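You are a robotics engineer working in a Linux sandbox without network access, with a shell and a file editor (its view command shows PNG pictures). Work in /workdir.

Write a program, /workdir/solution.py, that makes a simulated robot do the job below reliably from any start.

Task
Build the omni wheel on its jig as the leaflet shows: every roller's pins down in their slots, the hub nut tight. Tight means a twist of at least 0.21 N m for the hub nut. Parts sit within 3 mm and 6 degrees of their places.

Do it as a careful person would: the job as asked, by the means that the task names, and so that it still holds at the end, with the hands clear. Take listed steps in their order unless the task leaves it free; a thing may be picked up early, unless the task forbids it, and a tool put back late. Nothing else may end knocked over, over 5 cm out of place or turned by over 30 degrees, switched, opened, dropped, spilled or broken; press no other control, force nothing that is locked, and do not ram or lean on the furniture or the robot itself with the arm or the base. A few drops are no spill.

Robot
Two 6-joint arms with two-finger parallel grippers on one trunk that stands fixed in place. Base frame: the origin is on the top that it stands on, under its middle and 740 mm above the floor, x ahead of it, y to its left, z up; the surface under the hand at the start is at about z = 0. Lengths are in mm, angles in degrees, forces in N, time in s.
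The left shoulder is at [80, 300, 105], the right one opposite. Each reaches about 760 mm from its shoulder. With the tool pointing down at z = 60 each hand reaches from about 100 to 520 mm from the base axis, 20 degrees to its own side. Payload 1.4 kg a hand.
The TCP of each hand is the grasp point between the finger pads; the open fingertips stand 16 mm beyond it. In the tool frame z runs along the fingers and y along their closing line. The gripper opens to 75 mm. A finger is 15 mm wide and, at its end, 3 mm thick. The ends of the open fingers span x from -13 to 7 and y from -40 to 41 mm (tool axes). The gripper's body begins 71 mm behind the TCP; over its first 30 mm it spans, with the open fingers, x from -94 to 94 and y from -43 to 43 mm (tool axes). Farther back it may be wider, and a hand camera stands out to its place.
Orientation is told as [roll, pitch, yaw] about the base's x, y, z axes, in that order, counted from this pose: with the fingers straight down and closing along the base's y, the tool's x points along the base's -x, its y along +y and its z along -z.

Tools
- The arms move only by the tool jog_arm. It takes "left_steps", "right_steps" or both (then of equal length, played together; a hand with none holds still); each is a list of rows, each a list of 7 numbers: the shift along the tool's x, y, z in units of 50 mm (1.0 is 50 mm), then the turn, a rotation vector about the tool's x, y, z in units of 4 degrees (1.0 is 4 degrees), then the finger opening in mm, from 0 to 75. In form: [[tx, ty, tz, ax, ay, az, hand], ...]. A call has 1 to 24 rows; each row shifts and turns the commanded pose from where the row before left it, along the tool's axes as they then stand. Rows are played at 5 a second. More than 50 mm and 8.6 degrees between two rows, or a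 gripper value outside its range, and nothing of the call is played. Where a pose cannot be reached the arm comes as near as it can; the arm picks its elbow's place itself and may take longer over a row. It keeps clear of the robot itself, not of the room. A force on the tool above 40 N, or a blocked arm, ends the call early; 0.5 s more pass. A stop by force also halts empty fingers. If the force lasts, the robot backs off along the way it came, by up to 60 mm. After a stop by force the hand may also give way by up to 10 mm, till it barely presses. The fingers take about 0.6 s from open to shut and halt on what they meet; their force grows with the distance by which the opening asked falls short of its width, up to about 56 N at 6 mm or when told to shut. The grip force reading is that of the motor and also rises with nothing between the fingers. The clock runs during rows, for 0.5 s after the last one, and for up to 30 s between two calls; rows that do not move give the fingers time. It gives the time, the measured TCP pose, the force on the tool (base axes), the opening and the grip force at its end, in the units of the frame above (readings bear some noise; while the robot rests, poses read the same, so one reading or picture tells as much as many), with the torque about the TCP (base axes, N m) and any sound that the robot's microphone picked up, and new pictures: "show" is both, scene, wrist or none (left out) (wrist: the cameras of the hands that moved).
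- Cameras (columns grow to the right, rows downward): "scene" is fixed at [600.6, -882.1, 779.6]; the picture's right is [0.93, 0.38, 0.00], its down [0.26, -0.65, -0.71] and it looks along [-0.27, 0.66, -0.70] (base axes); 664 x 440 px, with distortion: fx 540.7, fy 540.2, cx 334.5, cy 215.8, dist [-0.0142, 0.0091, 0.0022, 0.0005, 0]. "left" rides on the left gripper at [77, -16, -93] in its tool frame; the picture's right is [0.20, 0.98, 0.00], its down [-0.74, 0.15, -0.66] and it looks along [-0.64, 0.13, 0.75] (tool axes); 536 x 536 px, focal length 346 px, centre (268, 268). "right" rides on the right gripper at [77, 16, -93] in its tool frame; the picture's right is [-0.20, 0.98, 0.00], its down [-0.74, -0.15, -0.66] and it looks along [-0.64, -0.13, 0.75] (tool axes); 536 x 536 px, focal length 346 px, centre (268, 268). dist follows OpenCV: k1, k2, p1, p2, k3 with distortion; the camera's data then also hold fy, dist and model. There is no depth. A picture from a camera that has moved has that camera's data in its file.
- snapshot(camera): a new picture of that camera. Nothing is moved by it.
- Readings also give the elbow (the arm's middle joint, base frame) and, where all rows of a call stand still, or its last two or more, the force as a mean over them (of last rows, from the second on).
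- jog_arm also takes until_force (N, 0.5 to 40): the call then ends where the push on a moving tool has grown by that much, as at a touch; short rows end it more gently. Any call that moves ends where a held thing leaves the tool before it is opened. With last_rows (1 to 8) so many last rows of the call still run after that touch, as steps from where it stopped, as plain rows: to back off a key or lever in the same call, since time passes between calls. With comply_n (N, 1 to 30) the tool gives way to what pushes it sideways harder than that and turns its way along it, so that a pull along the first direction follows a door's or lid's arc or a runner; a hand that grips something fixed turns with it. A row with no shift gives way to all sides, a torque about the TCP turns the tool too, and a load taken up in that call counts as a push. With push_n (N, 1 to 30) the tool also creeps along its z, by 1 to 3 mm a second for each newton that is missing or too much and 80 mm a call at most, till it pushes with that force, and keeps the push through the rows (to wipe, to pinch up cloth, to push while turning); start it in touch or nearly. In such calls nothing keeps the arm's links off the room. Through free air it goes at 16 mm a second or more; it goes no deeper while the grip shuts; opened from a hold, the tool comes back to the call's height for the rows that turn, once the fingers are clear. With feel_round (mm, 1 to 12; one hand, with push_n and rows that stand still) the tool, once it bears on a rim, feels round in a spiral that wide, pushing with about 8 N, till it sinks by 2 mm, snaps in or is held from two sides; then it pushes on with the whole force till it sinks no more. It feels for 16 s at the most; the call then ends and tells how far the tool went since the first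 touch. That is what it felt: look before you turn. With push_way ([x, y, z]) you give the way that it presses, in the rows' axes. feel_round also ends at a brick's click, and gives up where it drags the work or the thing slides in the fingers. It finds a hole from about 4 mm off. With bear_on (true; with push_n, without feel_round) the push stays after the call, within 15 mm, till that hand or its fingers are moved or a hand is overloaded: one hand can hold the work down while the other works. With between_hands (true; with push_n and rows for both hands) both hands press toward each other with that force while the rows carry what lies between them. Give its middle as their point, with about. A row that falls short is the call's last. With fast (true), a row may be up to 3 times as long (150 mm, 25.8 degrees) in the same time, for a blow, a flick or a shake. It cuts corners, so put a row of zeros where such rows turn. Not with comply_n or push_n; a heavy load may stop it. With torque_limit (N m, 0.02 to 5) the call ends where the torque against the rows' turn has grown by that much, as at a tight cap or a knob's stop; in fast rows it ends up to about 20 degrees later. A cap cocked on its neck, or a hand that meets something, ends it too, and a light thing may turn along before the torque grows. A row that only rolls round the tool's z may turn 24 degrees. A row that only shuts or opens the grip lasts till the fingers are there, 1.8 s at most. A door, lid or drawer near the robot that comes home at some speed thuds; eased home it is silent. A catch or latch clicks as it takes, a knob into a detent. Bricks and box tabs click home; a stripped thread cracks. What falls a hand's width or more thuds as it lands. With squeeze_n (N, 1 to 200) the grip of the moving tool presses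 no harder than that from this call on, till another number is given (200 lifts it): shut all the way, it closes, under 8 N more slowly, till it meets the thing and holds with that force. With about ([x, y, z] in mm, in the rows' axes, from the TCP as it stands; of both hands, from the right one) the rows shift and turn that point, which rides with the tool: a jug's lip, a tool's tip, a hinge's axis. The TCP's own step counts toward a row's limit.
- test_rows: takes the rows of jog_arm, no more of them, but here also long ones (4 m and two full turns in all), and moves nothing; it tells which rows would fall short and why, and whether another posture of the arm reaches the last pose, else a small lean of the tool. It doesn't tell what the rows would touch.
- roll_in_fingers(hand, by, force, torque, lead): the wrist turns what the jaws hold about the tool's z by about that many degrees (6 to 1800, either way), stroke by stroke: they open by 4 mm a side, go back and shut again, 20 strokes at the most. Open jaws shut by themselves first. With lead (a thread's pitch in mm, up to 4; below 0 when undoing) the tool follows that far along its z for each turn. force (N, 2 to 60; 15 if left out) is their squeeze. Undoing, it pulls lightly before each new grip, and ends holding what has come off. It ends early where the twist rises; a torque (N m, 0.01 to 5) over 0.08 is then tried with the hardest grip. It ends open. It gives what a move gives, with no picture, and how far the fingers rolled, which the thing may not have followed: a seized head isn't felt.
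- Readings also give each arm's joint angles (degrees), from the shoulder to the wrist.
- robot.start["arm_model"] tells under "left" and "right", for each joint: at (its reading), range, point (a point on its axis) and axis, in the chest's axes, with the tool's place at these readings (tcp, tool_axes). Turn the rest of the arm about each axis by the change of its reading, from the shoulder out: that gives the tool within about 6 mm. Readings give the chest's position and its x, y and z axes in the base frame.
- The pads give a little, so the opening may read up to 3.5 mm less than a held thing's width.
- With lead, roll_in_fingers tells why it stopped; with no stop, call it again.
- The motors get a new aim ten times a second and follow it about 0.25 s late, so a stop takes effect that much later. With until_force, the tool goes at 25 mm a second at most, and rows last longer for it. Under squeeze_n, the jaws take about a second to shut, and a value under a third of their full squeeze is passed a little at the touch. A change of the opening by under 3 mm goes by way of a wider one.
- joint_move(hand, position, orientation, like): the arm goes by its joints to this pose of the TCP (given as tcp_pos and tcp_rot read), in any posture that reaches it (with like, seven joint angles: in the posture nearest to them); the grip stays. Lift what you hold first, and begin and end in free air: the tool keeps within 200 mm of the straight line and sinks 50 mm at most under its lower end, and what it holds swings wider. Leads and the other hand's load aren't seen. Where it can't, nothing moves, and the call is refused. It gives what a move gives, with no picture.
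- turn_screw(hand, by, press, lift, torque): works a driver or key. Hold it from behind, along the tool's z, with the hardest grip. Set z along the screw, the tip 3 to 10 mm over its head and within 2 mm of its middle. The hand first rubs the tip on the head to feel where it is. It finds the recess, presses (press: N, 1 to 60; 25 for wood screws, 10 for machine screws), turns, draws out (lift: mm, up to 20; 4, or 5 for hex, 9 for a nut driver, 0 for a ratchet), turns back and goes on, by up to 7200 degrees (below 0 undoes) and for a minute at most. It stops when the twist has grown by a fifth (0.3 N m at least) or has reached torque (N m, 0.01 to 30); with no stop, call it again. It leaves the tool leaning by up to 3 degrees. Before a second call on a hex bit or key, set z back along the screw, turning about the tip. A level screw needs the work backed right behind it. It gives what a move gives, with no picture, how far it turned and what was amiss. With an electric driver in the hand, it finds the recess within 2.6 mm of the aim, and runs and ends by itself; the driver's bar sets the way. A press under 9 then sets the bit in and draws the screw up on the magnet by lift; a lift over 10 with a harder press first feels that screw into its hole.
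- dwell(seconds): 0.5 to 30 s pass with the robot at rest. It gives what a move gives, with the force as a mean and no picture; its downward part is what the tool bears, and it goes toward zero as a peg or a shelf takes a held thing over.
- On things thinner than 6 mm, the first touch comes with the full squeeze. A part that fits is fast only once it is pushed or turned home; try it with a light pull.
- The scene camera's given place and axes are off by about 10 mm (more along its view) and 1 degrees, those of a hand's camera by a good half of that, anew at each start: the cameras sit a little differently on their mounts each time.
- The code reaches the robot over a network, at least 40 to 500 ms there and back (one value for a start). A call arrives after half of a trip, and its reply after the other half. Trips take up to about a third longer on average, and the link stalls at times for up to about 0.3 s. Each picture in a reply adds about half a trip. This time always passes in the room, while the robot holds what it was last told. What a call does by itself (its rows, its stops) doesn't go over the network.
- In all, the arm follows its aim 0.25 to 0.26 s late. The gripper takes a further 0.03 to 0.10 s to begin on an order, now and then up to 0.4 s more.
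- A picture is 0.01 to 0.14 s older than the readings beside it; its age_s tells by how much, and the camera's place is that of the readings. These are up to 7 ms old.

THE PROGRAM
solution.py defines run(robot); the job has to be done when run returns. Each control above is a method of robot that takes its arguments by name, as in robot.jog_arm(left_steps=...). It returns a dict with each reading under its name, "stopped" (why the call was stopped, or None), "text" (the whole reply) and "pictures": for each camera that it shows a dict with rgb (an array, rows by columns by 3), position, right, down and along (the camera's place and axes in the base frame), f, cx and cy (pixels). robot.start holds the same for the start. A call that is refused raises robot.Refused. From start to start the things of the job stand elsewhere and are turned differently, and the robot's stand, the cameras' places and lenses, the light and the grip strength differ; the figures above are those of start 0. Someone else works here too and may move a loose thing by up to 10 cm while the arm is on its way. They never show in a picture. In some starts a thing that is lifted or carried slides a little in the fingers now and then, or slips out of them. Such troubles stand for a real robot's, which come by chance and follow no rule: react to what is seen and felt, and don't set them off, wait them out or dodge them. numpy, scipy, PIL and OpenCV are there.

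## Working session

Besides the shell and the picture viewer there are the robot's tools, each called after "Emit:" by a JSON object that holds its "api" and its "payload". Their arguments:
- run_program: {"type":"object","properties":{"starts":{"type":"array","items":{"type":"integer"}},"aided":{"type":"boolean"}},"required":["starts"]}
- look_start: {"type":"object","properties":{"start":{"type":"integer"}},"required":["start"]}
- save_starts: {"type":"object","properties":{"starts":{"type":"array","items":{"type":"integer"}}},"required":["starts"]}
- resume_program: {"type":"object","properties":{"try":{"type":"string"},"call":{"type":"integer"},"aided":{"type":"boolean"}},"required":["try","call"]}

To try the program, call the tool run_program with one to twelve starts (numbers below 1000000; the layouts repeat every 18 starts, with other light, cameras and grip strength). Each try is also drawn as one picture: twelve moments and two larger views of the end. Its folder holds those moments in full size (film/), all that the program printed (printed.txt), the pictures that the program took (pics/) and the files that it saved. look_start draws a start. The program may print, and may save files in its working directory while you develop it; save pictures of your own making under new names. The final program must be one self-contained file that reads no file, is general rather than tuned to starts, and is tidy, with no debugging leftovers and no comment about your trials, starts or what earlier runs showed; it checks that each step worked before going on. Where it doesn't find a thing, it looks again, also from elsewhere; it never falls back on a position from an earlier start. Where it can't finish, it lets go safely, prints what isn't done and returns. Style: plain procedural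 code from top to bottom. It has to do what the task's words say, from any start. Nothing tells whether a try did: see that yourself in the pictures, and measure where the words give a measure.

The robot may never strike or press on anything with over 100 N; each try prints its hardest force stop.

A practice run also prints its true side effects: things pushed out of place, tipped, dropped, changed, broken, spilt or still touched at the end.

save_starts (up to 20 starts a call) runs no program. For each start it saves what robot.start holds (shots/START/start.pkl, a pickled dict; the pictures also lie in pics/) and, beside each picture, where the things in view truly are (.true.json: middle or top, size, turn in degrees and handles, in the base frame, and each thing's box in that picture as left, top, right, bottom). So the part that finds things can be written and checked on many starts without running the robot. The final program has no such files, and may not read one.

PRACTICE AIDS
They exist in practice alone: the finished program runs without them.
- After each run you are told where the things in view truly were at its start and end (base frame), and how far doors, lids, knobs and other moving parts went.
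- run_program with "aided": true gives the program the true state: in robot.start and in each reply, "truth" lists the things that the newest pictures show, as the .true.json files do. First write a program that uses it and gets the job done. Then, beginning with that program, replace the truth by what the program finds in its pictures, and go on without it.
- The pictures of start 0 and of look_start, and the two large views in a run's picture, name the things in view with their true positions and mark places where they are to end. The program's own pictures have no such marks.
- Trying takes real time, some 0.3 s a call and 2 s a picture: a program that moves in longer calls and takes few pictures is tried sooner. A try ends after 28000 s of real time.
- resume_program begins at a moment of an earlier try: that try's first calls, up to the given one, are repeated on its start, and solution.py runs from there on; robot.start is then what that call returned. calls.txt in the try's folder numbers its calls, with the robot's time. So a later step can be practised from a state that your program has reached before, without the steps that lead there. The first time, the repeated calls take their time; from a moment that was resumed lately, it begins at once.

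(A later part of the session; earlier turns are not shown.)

```bash
cd /workdir; ls; wc -l src/*.py; cat src/a_base.py
```

```text
pics
runs
shots
solution.py
src
start0
w
   199 src/a_base.py
   222 src/b_space.py
   384 src/c_see.py
   163 src/d_move.py
   355 src/e_look.py
   171 src/f_plan.py
   521 src/g_job.py
    42 src/z_dbg.py
  2057 total
"""Builds the omni wheel: five rollers, middle plate, five rollers, cover plate, hub nut.

Lengths are in mm and angles in degrees. A pose is a 4x4 matrix, a posture six joint angles.
"""
import cv2
import numpy as np
from scipy.optimize import least_squares, linear_sum_assignment
from scipy.sparse.csgraph import dijkstra
from scipy.spatial.transform import Rotation

ARM = {}      # for each hand: posture, motor aims, calibration, what it holds
WORLD = {}    # where the things were last seen


# ---------------------------------------------------------------- poses

def turn(axis, degrees):
    """Rotation about x, y or z (0, 1, 2)."""
    angle = np.radians(degrees)
    pose = np.zeros(np.shape(angle) + (4, 4)) + np.eye(4)
    i, j = (axis + 1) % 3, (axis + 2) % 3
    pose[..., i, i] = pose[..., j, j] = np.cos(angle)
    pose[..., j, i] = np.sin(angle)
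    pose[..., i, j] = -np.sin(angle)
    return pose


def shift(x, y, z):
    pose = np.zeros(np.broadcast(x, y, z).shape + (4, 4)) + np.eye(4)
    pose[..., 0, 3], pose[..., 1, 3], pose[..., 2, 3] = x, y, z
    return pose


def inverse(pose):
    return np.linalg.inv(pose)


def carry(pose, points):
    """The points of a frame, seen from outside of it."""
    return points @ np.swapaxes(pose[..., :3, :3], -1, -2) + pose[..., None, :3, 3]


def to_step(pose):
    """A pose as shift and rotation vector."""
    return np.r_[pose[:3, 3], Rotation.from_matrix(pose[:3, :3]).as_rotvec(degrees=True)]


def from_step(step):
    pose = shift(*step[:3])
    pose[:3, :3] = Rotation.from_rotvec(step[3:], degrees=True).as_matrix()
    return pose


def heading(pose):
    return np.degrees(np.arctan2(pose[1, 0], pose[0, 0]))


def level(pose, z):
    """The pose laid flat at this height."""
    return shift(pose[0, 3], pose[1, 3], z) @ turn(2, heading(pose))


def lean(pose):
    return np.degrees(np.arccos(np.clip(pose[..., 2, 2], -1, 1)))


def apart(a, b):
    """Level distance between two poses."""
    return np.linalg.norm((a - b)[..., :2, 3], axis=-1)


def grid(*values):
    """All combinations of the values, as flat arrays."""
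    return [a.ravel().astype(float) for a in np.meshgrid(*values, indexing='ij')]


def unit(vectors):
    return vectors / np.maximum(np.linalg.norm(vectors, axis=-1, keepdims=True), 1e-9)


def ring(radius, count):
    angle = np.arange(count) * 2 * np.pi / count
    return radius * np.c_[np.cos(angle), np.sin(angle)]


def at_height(points, z):
    return np.c_[points, np.full(len(points), float(z))]


# ---------------------------------------------------------------- the parts

ROLLER_CIRCLE = 48.8      # from the shaft to a roller's axis
RIM = 58.6                # outer radius of the spoke plates
JIG_TOP = 41.0
HUB_FACE = 55.0           # top of the hub's spokes above the bench
MIDDLE_FACE = 22.9        # top of the middle plate's spokes above its underside
COVER_TOP = 19.6
SHAFT_STEP = 95.0         # where the plain shaft ends and the thread begins
SHAFT_TOP = 116.0
THREAD_START = 7.0        # the nut slides down the shaft to this height above the cover
NUT_RADIUS, NUT_HEIGHT = 15.0, 15.0
BARREL, BARREL_END, BARREL_HALF = 11.0, 8.65, 16.5
PIN_DEPTH = 4.0           # a seated roller's axis below the face with the slots
IN_HOLDER = 16.0          # a roller's axis above the bench in its holder

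NAMES = {'roller': 'roller', 'middle': 'middle plate', 'cover': 'cover plate', 'nut': 'nut'}
PLACES = {'hub': np.eye(4), 'middle': shift(0, 0, HUB_FACE) @ turn(2, 36),
          'cover': shift(0, 0, HUB_FACE + MIDDLE_FACE) @ turn(2, 36), 'nut': shift(0, 0, HUB_FACE + MIDDLE_FACE + COVER_TOP)}


def star(slots):
    """Outline of five spokes with their heads. The gaps for the rollers lie at 0, 72, ... degrees."""
    spoke = turn(2, 36)[:2, :2]
    half = [spoke @ [15.5, -3.85], spoke @ [47.9, -3.85], [41, 17.3]]
    if slots:
        half += [[45.9, 17.3], [45.9, 22.9], [51.7, 22.9], [51.7, 17.3]]
    half = np.array(half + [RIM * turn(2, a)[:2, 0] for a in (17.2, 26.6)])
    mirror = spoke @ np.diag([1, -1]) @ spoke.T
    one = np.vstack([[16, 0], half, RIM * spoke[:, 0], half[::-1] @ mirror])
    return np.vstack([one @ turn(2, 72 * k)[:2, :2].T for k in range(5)])


# Each shape is a stack of prisms: outline, from z, to z, and the edges that show
# (b: bottom, t: top, u: upright corners, s: the sides of a round one, h: rim of a hole).
SHAPES = {
    'hub': [(star(False), 41.15, 49.5, 'b'), (star(True), 49.5, HUB_FACE, 'tu'),
            (ring(6, 24), HUB_FACE, SHAFT_STEP, 's'), (ring(4, 24), SHAFT_STEP, SHAFT_TOP, '')],
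    'middle': [(star(False) @ turn(2, 36)[:2, :2].T, 0, 8.5, 'btu'), (star(False), 8.5, 17.4, 'b'),
               (star(True), 17.4, MIDDLE_FACE, 'tu'), (ring(13, 48), MIDDLE_FACE, 31.3, 'ts'),
               (ring(6.28, 24), 31.3, 31.3, 'h')],
    'cover': [(star(False), 0, 8.3, 'btu'), (ring(17.4, 48), 8.3, COVER_TOP, 'ts'),
              (ring(6.27, 24), COVER_TOP, COVER_TOP, 'h')],
    'nut': [(ring(14.9, 48), 4.0, 14.2, 'bts'), (ring(14.1, 48), 14.2, NUT_HEIGHT, 't')],
}


# ---------------------------------------------------------------- the arms

HANDS = ('left', 'right')
OTHER = {'left': 'right', 'right': 'left'}
BASE = {'left': (60, 300), 'right': (60, -300)}
LIMITS = {'left': np.array([[-173, -88, 20, -88, -88, -118], [148, 118, 175, 88, 88, 118]]),
          'right': np.array([[-148, -88, 20, -88, -88, -118], [173, 118, 175, 88, 88, 118]])}
DOWN = turn(1, 180)       # fingers down, closing along y
FINGERTIP = 16.0


def links(hand, posture):
    """Frames of the upper arm, the forearm, the wrist and the tool."""
    q = np.moveaxis(np.asarray(posture, float), -1, 0)
    upper = shift(*BASE[hand], 105) @ turn(2, q[0]) @ shift(20, 0, 0) @ turn(1, q[1])
    fore = upper @ shift(0, 0, 264) @ turn(1, q[2])
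    wrist = fore @ shift(-60, 0, 245) @ turn(1, q[3])
    return upper, fore, wrist, wrist @ shift(0, 0, 74) @ turn(0, q[4]) @ turn(2, q[5]) @ shift(44, 0, 166.3)


def tool_at(hand, posture):
    return links(hand, posture)[3]


def posture_for(hand, pose):
    """Joint angles, elbow up, that bring the tool to this pose; NaN where it is too far."""
    centre = (pose @ np.array([-44, 0, -166.3, 1]))[..., :3] - [*BASE[hand], 105]
    swing = np.arctan2(centre[..., 1], centre[..., 0])
    rest = turn(2, -np.degrees(swing)) @ pose
    pitch = np.arctan2(rest[..., 0, 2], rest[..., 2, 2]) % (2 * np.pi)
    out = np.hypot(centre[..., 0], centre[..., 1]) - 20 - 74 * np.sin(pitch)
    up = centre[..., 2] - 74 * np.cos(pitch)
    fore = np.hypot(60, 245)
    with np.errstate(invalid='ignore'):
        bend = np.arccos((out ** 2 + up ** 2 - 264 ** 2 - fore ** 2) / (2 * 264 * fore))
    shoulder = np.arctan2(out, up) - np.arctan2(fore * np.sin(bend), 264 + fore * np.cos(bend))
    elbow = bend + np.arctan2(60, 245)
    return np.degrees(np.stack([swing, shoulder, elbow, pitch - shoulder - elbow,
                                -np.arcsin(np.clip(rest[..., 1, 2], -1, 1)),
                                np.arctan2(rest[..., 1, 0], rest[..., 1, 1])], -1))


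def slack(hand, posture):
    """Degrees left till a joint's limit, or till the camera or the wrist comes too near the arm's own shoulder."""
    motors = posture - ARM[hand]['offset']
    to_limits = np.minimum(motors - LIMITS[hand][0], LIMITS[hand][1] - motors)
    out = carry(tool_at(hand, motors), np.array([[82, 0, -99], [-44, 0, -166.0]]))[..., :2] - BASE[hand]
    to_shoulder = (np.linalg.norm(out, axis=-1) - [88, 60]) / 3
    return np.nan_to_num(np.minimum(to_limits.min(-1), to_shoulder.min(-1)), nan=-99)


def posture_now(hand):
    return ARM[hand]['motors'] + ARM[hand]['offset']


def tool_now(hand):
    return tool_at(hand, posture_now(hand))


def azimuth(hand, point):
    return np.degrees(np.arctan2(point[1] - BASE[hand][1], point[0] - BASE[hand][0]))
```

```bash
cd /workdir; cat src/b_space.py src/d_move.py
```

```text
# ---------------------------------------------------------------- what is in the way

def solid(pose, half, is_round=False, pad=0.0):
    """A box, or a cylinder along z, with these half sizes and a padding."""
    return pose, np.array(half, float), is_round, pad


def post(pose, radius, z0, z1):
    return solid(pose @ shift(0, 0, (z0 + z1) / 2), (radius, radius, (z1 - z0) / 2), True)


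def roller_solid(pose):
    return solid(pose @ turn(1, 90), (BARREL - 0.5, BARREL - 0.5, BARREL_HALF + 2), True)


def star_solids(pose, z0, z1):
    out = []
    for angle in range(36, 360, 72):
        spoke = pose @ turn(2, angle) @ shift(0, 0, (z0 + z1) / 2)
        out.append(solid(spoke @ shift(25, 0, 0), (25, 4, (z1 - z0) / 2)))
        out.append(solid(spoke @ shift(51, 0, 0), (7, 15, (z1 - z0) / 2)))
    return out


def loose_solids(kind, pose):
    if kind == 'roller':
        return [roller_solid(pose)]
    if kind == 'nut':
        return [post(pose, NUT_RADIUS, 0, NUT_HEIGHT)]
    if kind == 'middle':
        return [post(pose, RIM, 0, MIDDLE_FACE), post(pose, 13, 0, 31.3)]
    return [post(pose, RIM, 0, 8.3), post(pose, 17.4, 0, COVER_TOP)]


def wheel_solids():
    wheel, stage = WORLD['wheel'], WORLD['stage']
    out = [post(wheel, 68, 0, 8), post(wheel, 27, 0, 41), post(wheel, 6, 0, SHAFT_STEP), post(wheel, 4, 0, SHAFT_TOP)]
    face = wheel @ shift(0, 0, HUB_FACE)
    if stage == 'hub':
        out += star_solids(face, -14, 0) + [post(face, 16, -14, 0)]
    else:
        out += [post(face, RIM + 1, -14, 8.5), post(face, 13, 0, 31.3)]
        out += star_solids(face @ turn(2, 36), 8.5, MIDDLE_FACE)
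    if stage == 'cover':
        out += loose_solids('cover', face @ shift(0, 0, MIDDLE_FACE))
    return out + [roller_solid(wheel @ seat(layer, k)) for layer, k in WORLD['seated']]


def seat(layer, k):
    """Place of a roller on the wheel: x along its axis, y towards the shaft."""
    z = HUB_FACE - PIN_DEPTH + layer * MIDDLE_FACE
    return turn(2, 72 * k + 36 * layer) @ shift(ROLLER_CIRCLE, 0, z) @ turn(2, 90)


def room_solids():
    """The camera mast, the arms' feet, the leaflet and the wall behind it."""
    out = [post(shift(8, 0, 0), 47, 0, 45), post(shift(10, 0, 0), 32, 0, 110),
           post(shift(13, 0, 98) @ turn(1, -18.9), 20, 0, 500), solid(shift(-115, 0, 630), (60, 75, 75))]
    for hand in HANDS:
        out += [post(shift(*BASE[hand], 0), 48, 0, 100), solid(shift(*BASE[hand], 8), (38, 102, 10))]
    leaflet = WORLD['leaflet']
    if leaflet is not None:
        out += [solid(leaflet @ turn(0, -27) @ shift(0, 30, 150), (210, 30, 150), pad=7),
                solid(leaflet @ shift(0, 150, 130), (210, 45, 135), pad=7),
                solid(leaflet @ shift(0, 360, 400), (1500, 200, 600))]
    return out


def arm_solids(hand, posture):
    centres, radii = arm_spheres(hand, posture)
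    balls = [solid(shift(*c), (0, 0, 0), pad=r + 10) for c, r in zip(centres, radii) if r > 15]
    return balls + [solid(tool_at(hand, posture) @ shift(-42, 0, -42), (54, 60, 60), pad=10)]


def standing_solids(but=None):
    """All that stands on the bench, but for one loose thing."""
    out = room_solids() + (wheel_solids() if WORLD['wheel'] is not None else [])
    for cradle in WORLD['cradles']:
        out.append(solid(cradle @ shift(0, 0, 1.5), (26, 24, 1.5)))
        out += [solid(cradle @ shift(x, 0, 7), (2.5, 24, 7)) for x in (-20, 20)]
    for thing in WORLD['loose']:
        if thing is not but:
            out += loose_solids(thing['kind'], thing['pose'])
    return out


def obstacles(hand):
    """All that this hand has to keep clear of."""
    return standing_solids() + arm_solids(OTHER[hand], posture_now(OTHER[hand]))


def arm_spheres(hand, posture):
    """Centres and radii of spheres that cover the arm and the gripper's body."""
    rim = [(x, y, -76, 6) for x in (-90, -65, -40, -15, 5) for y in (-40, 0, 40)]
    side = 16 if hand == 'right' else -16
    local = ([(0, 0, z, 38) for z in (90, 130, 170, 210)],
             [(0, 0, 0, 50)] + [(-55, 0, z, 42) for z in (30, 80, 135, 190, 245)],
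             [(0, 0, 60, 45), (-70, 0, 65, 42)],
             rim + [(-44, 0, -125, 42), (-80, 0, -100, 22), (-44, 28, -98, 20), (-44, -28, -98, 20),
                    (0, 0, -98, 20), (40, side / 2, -98, 12), (82, side, -99, 21)])
    centres = [carry(frame, np.array(part, float)[:, :3]) for frame, part in zip(links(hand, posture), local)]
    return np.concatenate(centres, -2), np.array([s[3] for part in local for s in part], float)


def finger_points(opening):
    """Points on the two fingers, in the tool's frame."""
    z, across, outer, side = grid([16, 11, 5, -3, -12, -25, -40, -56], [0, 0.3, 0.65, 1], [0, 1], [-1, 1])
    thick = np.interp(z, [-57, -12, 16], [26, 7.5, 2.7]) * (1 - 0.6 * across)
    far = -5.5 - 0.89 * np.maximum(14 - z, 0)
    return np.c_[7 + across * (far - 7), side * (opening / 2 + outer * thick), z]


def load_points(hand):
    """Points on what the hand holds, in the tool's frame."""
    held = ARM[hand]['held']
    if held is None:
        return np.zeros((0, 3))
    if held['kind'] == 'roller':
        points = np.vstack([at_height(ring(10, 6), z) for z in (-20, 0, 20)])[:, ::-1]
    elif held['kind'] == 'nut':
        points = at_height(ring(NUT_RADIUS, 8), 0)
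    else:
        points = np.vstack([at_height(ring(r, n), 0) for r, n in ((RIM, 24), (40, 16), (20, 8))])
    return carry(held['pose'], points)


def distances(centres, radii, solids):
    """For each set of spheres its distance from the bench and from each solid, up to 60 mm."""
    out = np.full((len(centres), len(solids) + 1), 60.0)
    out[:, 0] = np.minimum((centres[..., 2] - radii).min(1), 60)
    low, high = (centres - radii[:, None]).min(1), (centres + radii[:, None]).max(1)
    for j, (pose, half, is_round, pad) in enumerate(solids):
        size = np.abs(pose[:3, :3]) @ half + pad + 30
        near = ((low < pose[:3, 3] + size) & (high > pose[:3, 3] - size)).all(1)
        if near.any():
            local = np.abs((centres[near] - pose[:3, 3]) @ pose[:3, :3])
            if is_round:
                local[..., 0], local[..., 1] = np.hypot(local[..., 0], local[..., 1]), 0
            beyond = local - half
            signed = np.linalg.norm(np.maximum(beyond, 0), axis=-1) + np.minimum(beyond.max(-1), 0)
            out[near, j + 1] = np.minimum((signed - radii).min(1) - pad, 60)
    return out


def gaps(hand, postures, opening, solids, loaded=False):
    """Distances of the arm, and of the fingers with their load, from the bench and each solid."""
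    points = np.vstack([finger_points(opening), load_points(hand)]) if loaded else finger_points(opening)
    fingers = distances(carry(tool_at(hand, postures), points), np.zeros(len(points)), solids)
    return distances(*arm_spheres(hand, postures), solids), fingers


def way_is_free(hand, corners, opening, solids, margin):
    """Whether a path keeps the margin; at its ends it may be as close as it has to be."""
    path = np.vstack([np.linspace(a, b, int(np.abs(b - a).max() / 2.5) + 2) for a, b in zip(corners, corners[1:])])
    room = slack(hand, path)
    if room.min() < min(room[0], room[-1], 2) - 1:
        return False
    gap = np.hstack(gaps(hand, path, opening, solids, loaded=True))
    gone = np.r_[0, np.cumsum(np.linalg.norm(np.diff(tool_at(hand, path)[:, :3, 3], axis=0), axis=1))][:, None]
    needed = np.minimum(gap[0] + np.clip(0.2 * gone - 3, -1.5, 99), gap[-1] + np.clip(0.2 * (gone[-1] - gone) - 3, -1.5, 99))
    margins = np.full(gap.shape[1], margin)
    margins[[0, len(solids) + 1]] += 25     # loose things may lie on the bench unseen
    return (gap >= np.minimum(needed, margins)).all()


def raised(hand, posture, height):
    """The posture with the shoulder drawn back until the tool is this high."""
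    ladder = posture - np.outer(np.arange(0, 50, 1.5), [0, 1, 0, 0, 0, 0])
    return ladder[np.argmax(np.minimum(tool_at(hand, ladder)[:, 2, 3], height))]


def effort(change):
    """How long a change of posture takes, in degrees of the joint that matters most."""
    return (np.abs(change) * [1, 1.3, 1, 1, 1, 0.6]).max(-1)


def search_way(hand, goal, opening, solids):
    """Corners of a free path that leads through postures strewn about, or None."""
    ends = [posture_now(hand), goal]
    strewn = np.random.uniform([-140, -55, 45, 20, -25, -100], [140, 35, 140, 85, 25, 100], (900, 6))
    near = [raised(hand, end, height) for end in ends for height in (110, 160, 220)]
    near += [posture_for(hand, tool_at(hand, end) @ shift(0, 0, -back)) for end in ends for back in (40, 80)]
    strewn = np.vstack([near, strewn, np.repeat(near, 12, 0) + np.random.normal(0, 12, (12 * len(near), 6))])
    strewn = strewn[slack(hand, strewn) > 3]
    room = np.hstack(gaps(hand, strewn, opening, solids, loaded=True))
    nodes = np.vstack([ends, strewn[(room.min(1) > 20) & (room[:, [0, len(solids) + 1]].min(1) > 45)]])
    lengths, free = effort(nodes[:, None] - nodes), set()
    lengths = np.where(lengths < 70, lengths + lengths ** 2 / 100 + 5, 0)
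    for _ in range(250):
        onward, way = dijkstra(lengths, indices=1, return_predecessors=True)[1], [0]
        while onward[way[-1]] >= 0:
            way.append(onward[way[-1]])
        for a, b in set(zip(way, way[1:])) - free:
            if not way_is_free(hand, nodes[[a, b]], opening, solids, 14):
                lengths[a, b] = lengths[b, a] = 0
            else:
                free.add((a, b))
        if set(zip(way, way[1:])) <= free:
            return list(nodes[way[1:]]) or None
    return None


def find_way(hand, goal, opening):
    """Corners of a free path from the present posture to the goal, or None."""
    start, solids = posture_now(hand), obstacles(hand)
    ways = [[start, goal]]
    for height in (110, 160, 200, 250):
        a, b = raised(hand, start, height), raised(hand, goal, height)
        ways += [[start, a, b, goal], [start, a, goal], [start, b, goal]]
    a, b = raised(hand, start, 190), raised(hand, goal, 190)
    for shoulder, elbow, wrist in ((-20, 115, 70), (-35, 125, 75), (-20, 90, 60), (-10, 60, 60), (-45, 100, 70)):
        for roll in (goal[5], start[5], 0, 90, -90):
            folded = [np.array([q[0], shoulder, elbow, wrist, 0, roll]) for q in (start, goal)]
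            ways += [[start, a, *folded, b, goal], [start, *folded, b, goal], [start, a, *folded, goal]]
    ways.sort(key=lambda way: effort(np.diff(way, axis=0)).sum())
    for margin in (24, 14):
        for way in ways:
            if way_is_free(hand, way, opening, solids, margin):
                return way[1:]
    return search_way(hand, goal, opening, solids)


# ---------------------------------------------------------------- moving

FRICTION = np.array([0.3, 0.75, 0.55, 0.35, 0.3, 0.3])    # how far each joint trails its aim
SHAKE = (1, -0.85, 0.7, -0.55, 0.4, -0.25, 0.1, 0)
TREMOR = np.array([0, 0, 0, 0.7, 0.7, 0.8])               # a shake of the wrist that frees it from its friction
WRIST, SHOULDER_AND_WRIST = [3, 4, 5], [1, 3, 4, 5]


def read_pose(reply, hand):
    pose = shift(*reply[hand + '_tcp_pos'])
    pose[:3, :3] = Rotation.from_euler('xyz', reply[hand + '_tcp_rot'], degrees=True).as_matrix()
    return pose @ DOWN


def note(reply):
    """Takes over the readings of a reply."""
    for hand in HANDS:
        angles = np.delete(reply[hand + '_joint angles'], 2) - [0, 0, 0, 0, 90, 0]
        angles *= [-1, 1, 1, 1, -1, -1] if hand == 'left' else 1
        ARM[hand]['motors'] = angles + 0.3 * np.clip(np.nan_to_num(posture_for(hand, read_pose(reply, hand)) - angles), -0.2, 0.2)
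        ARM[hand]['opening'] = reply[hand + '_opening']
        ARM[hand]['force'], ARM[hand]['torque'] = np.array(reply[hand + '_wrist_force']), np.array(reply[hand + '_torque'])
    WORLD['time'] = reply['time']  #DBG
    for k in reply:  #DBG
        if any(w in k for w in ('sound', 'heard', 'micro')): log('SOUND', k, reply[k])  #DBG


def take_aim(reply, hand):
    """After a stop the robot's aim is the pose that it measured."""
    aim = posture_for(hand, read_pose(reply, hand))
    ARM[hand]['aim'] = aim if np.isfinite(aim).all() else ARM[hand]['motors']


def play(robot, hand, aims, opening=None, **options):
    """Plays motor aims, each in one row or as many as it needs. Tells whether all were played."""
    arm = ARM[hand]
    if opening is not None:
        arm['grip'] = float(opening)
    path = [arm['aim']]
    for aim in np.clip(aims, LIMITS[hand][0] + 0.3, LIMITS[hand][1] - 0.3):
        probe = tool_at(hand, np.linspace(path[-1], aim, 7))
        steps = 6 * np.array([to_step(inverse(a) @ b) for a, b in zip(probe, probe[1:])])
        count = max(np.linalg.norm(steps[:, :3], axis=1).max() / 44, np.linalg.norm(steps[:, 3:], axis=1).max() / 7.8,
                    np.abs(aim - path[-1]).max() / 9)
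        path += list(np.linspace(path[-1], aim, int(count) + 2)[1:])
    poses = tool_at(hand, np.array(path))
    rows = [(to_step(inverse(a) @ b) / [50, 50, 50, 4, 4, 4]).tolist() + [arm['grip']] for a, b in zip(poses, poses[1:])]
    for first in range(0, len(rows), 24):
        reply = robot.jog_arm(**{hand + '_steps': rows[first:first + 24]}, **options)
        note(reply)
        if reply['stopped'] or any('out of reach' in key for key in reply):
            log('STOP', reply['stopped'], [k for k in reply if 'reach' in k], ARM[hand]['opening'], ARM[hand]['force'])  #DBG
            take_aim(reply, hand)
            return False
    arm['aim'] = path[-1]
    return True


def glide(robot, hand, corners, opening=None, shake=None, touch=False, **options):
    """Goes through these postures, each joint aimed as far ahead as its friction holds it back.

    Unless the move may end in touch, what it is off by corrects the aim, which wanders over many calls.
    """
    arm = ARM[hand]
    here, aims = arm['motors'], []
    if not corners:
        return False
    for corner in corners:
        goal = corner - arm['offset']
        lead = FRICTION * np.clip((goal - here) / 0.06, -1, 1)
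        aims += [here + 0.8 * lead] * (not aims) + [goal + lead]
        here = goal
    if shake is None:
        aims += [aims[-1], aims[-1], here]
    else:
        aims += [np.where(shake > 0, here + shake * k, aims[-1] if i < 2 else here) for i, k in enumerate(SHAKE)]
    before = arm['motors']  #DBG
    done = play(robot, hand, aims, opening, **options)
    if done and not touch:
        arm['aim'] = arm['aim'] + 0.2 * np.clip(arm['motors'] - here, -0.8, 0.8)
    MOVES.append((hand, before, corners[-2] - arm['offset'] if len(corners) > 1 else before, here, arm['motors'], shake, touch))  #DBG
    return done


def along(hand, poses):
    """Postures for these poses of the tool, as far as the arm gets."""
    postures = posture_for(hand, poses)
    return list(postures[np.logical_and.accumulate(slack(hand, postures) > 0.5)])


def straight(hand, goal, step=12):
    """Postures along the straight line from the tool's pose to the goal."""
    start = tool_now(hand)
    way = to_step(inverse(start) @ goal)
    count = int(max(np.linalg.norm(way[:3]), 3 * np.linalg.norm(way[3:])) / step) + 1
    return along(hand, np.array([start @ from_step(way * (k + 1) / count) for k in range(count)]))


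def move(robot, hand, goal, opening=None, **options):
    """Goes straight to a pose. Tells whether it got there."""
    postures = straight(hand, goal)
    return glide(robot, hand, postures, opening, **options) and np.allclose(tool_at(hand, postures[-1]), goal, atol=0.1)


def solve(hand, target, point, joints, tilt_weight=0.05):
    """The posture, differing in these joints only, that brings a frame on the tool to the target."""
    posture, weights = posture_now(hand), np.array([1, 1, 1, tilt_weight, tilt_weight, 0.6])
    start = posture.copy()
    for _ in range(3):
        trials = np.vstack([posture, posture + 0.05 * np.eye(6)[joints]])
        misses = np.array([to_step(pose) for pose in inverse(target) @ tool_at(hand, trials) @ point]) * weights
        if joints == WRIST:
            misses[:, 2] *= 0.05
        jacobian = (misses[1:] - misses[0]) / 0.05
        posture[joints] -= np.linalg.solve(jacobian @ jacobian.T + 0.01 * np.eye(len(joints)),
                                           jacobian @ misses[0] + 0.01 * (posture - start)[joints])
    return posture


def set_grip(robot, hand, opening, rows=2, **options):
    return play(robot, hand, [ARM[hand]['aim']] * rows, opening, **options)


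def travel(robot, hand, goal, opening=None):
    """Goes to a posture by a free path, with the other arm out of the way. Tells whether it got there."""
    other, width = OTHER[hand], max(opening or 0, ARM[hand]['opening'])
    room = min(gap[0, 1:].min() for gap in gaps(hand, goal[None], width, arm_solids(other, posture_now(other)), loaded=True))
    way = find_way(hand, goal, width) if room > 35 else None
    if way is None:
        park(robot, other, sum((arm_solids(hand, q) for q in np.linspace(posture_now(hand), goal, 4)), []))
        way = find_way(hand, goal, width)
    log('travel', hand, goal.round(), 'no way' if way is None else len(way))  #DBG
    ARM[hand]['parked'] = False
    return way is not None and glide(robot, hand, way, opening)


def park(robot, hand, clear_of=(), elsewhere=False):
    """Folds an arm away, clear of these solids, where it hides least of the work from the fixed camera."""
    arm = ARM[hand]
    if arm['parked'] and not clear_of and not elsewhere:
        return
    now, work = posture_now(hand), WORLD['leaflet'] @ shift(0, -200, 0)
    swing, roll, high = grid(np.arange(-70, 141, 10) * np.sign(BASE[hand][1]), (-80, 0, 80), (0, 1))
    postures = np.c_[swing, [-18, 110, 78, 0] + np.outer(high, [-10, -20, -10, 0]), roll]
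    centres, radii = arm_spheres(hand, postures)
    spots = carry(work, at_height(np.stack(grid(np.arange(-400, 401, 80), np.arange(-240, 161, 80)), 1), 10))
    rays = unit(spots - WORLD['camera'])
    misses = np.linalg.norm(np.cross((centres - WORLD['camera'])[:, :, None], rays), axis=-1)
    hides = (misses < radii[:, None] + 25).any(1).sum(1)
    room = np.hstack(gaps(hand, postures, 75, obstacles(hand) + list(clear_of), loaded=True)).min(1)
    walled = np.hstack(gaps(hand, postures, 75, room_solids())).min(1) < 0
    passed = (swing - now[0]) * (swing[:, None] - swing) > 0
    crowding = np.maximum(420 - apart(tool_at(hand, postures), work), 0) / 12
    cost = hides + crowding + 3 * high + np.abs(postures - now).sum(1) / 60 + 2 * np.maximum(45 - room, 0)
    cost += 2 * (passed & walled).sum(1) + 100 * elsewhere * (np.abs(swing - now[0]) < 35)
    for k in np.argsort(cost)[:8]:
        way = find_way(hand, postures[k], arm['opening'])
        log('park', hand, postures[k], way is not None)  #DBG
        if way is not None and glide(robot, hand, way):
            break
    arm['parked'] = True
```

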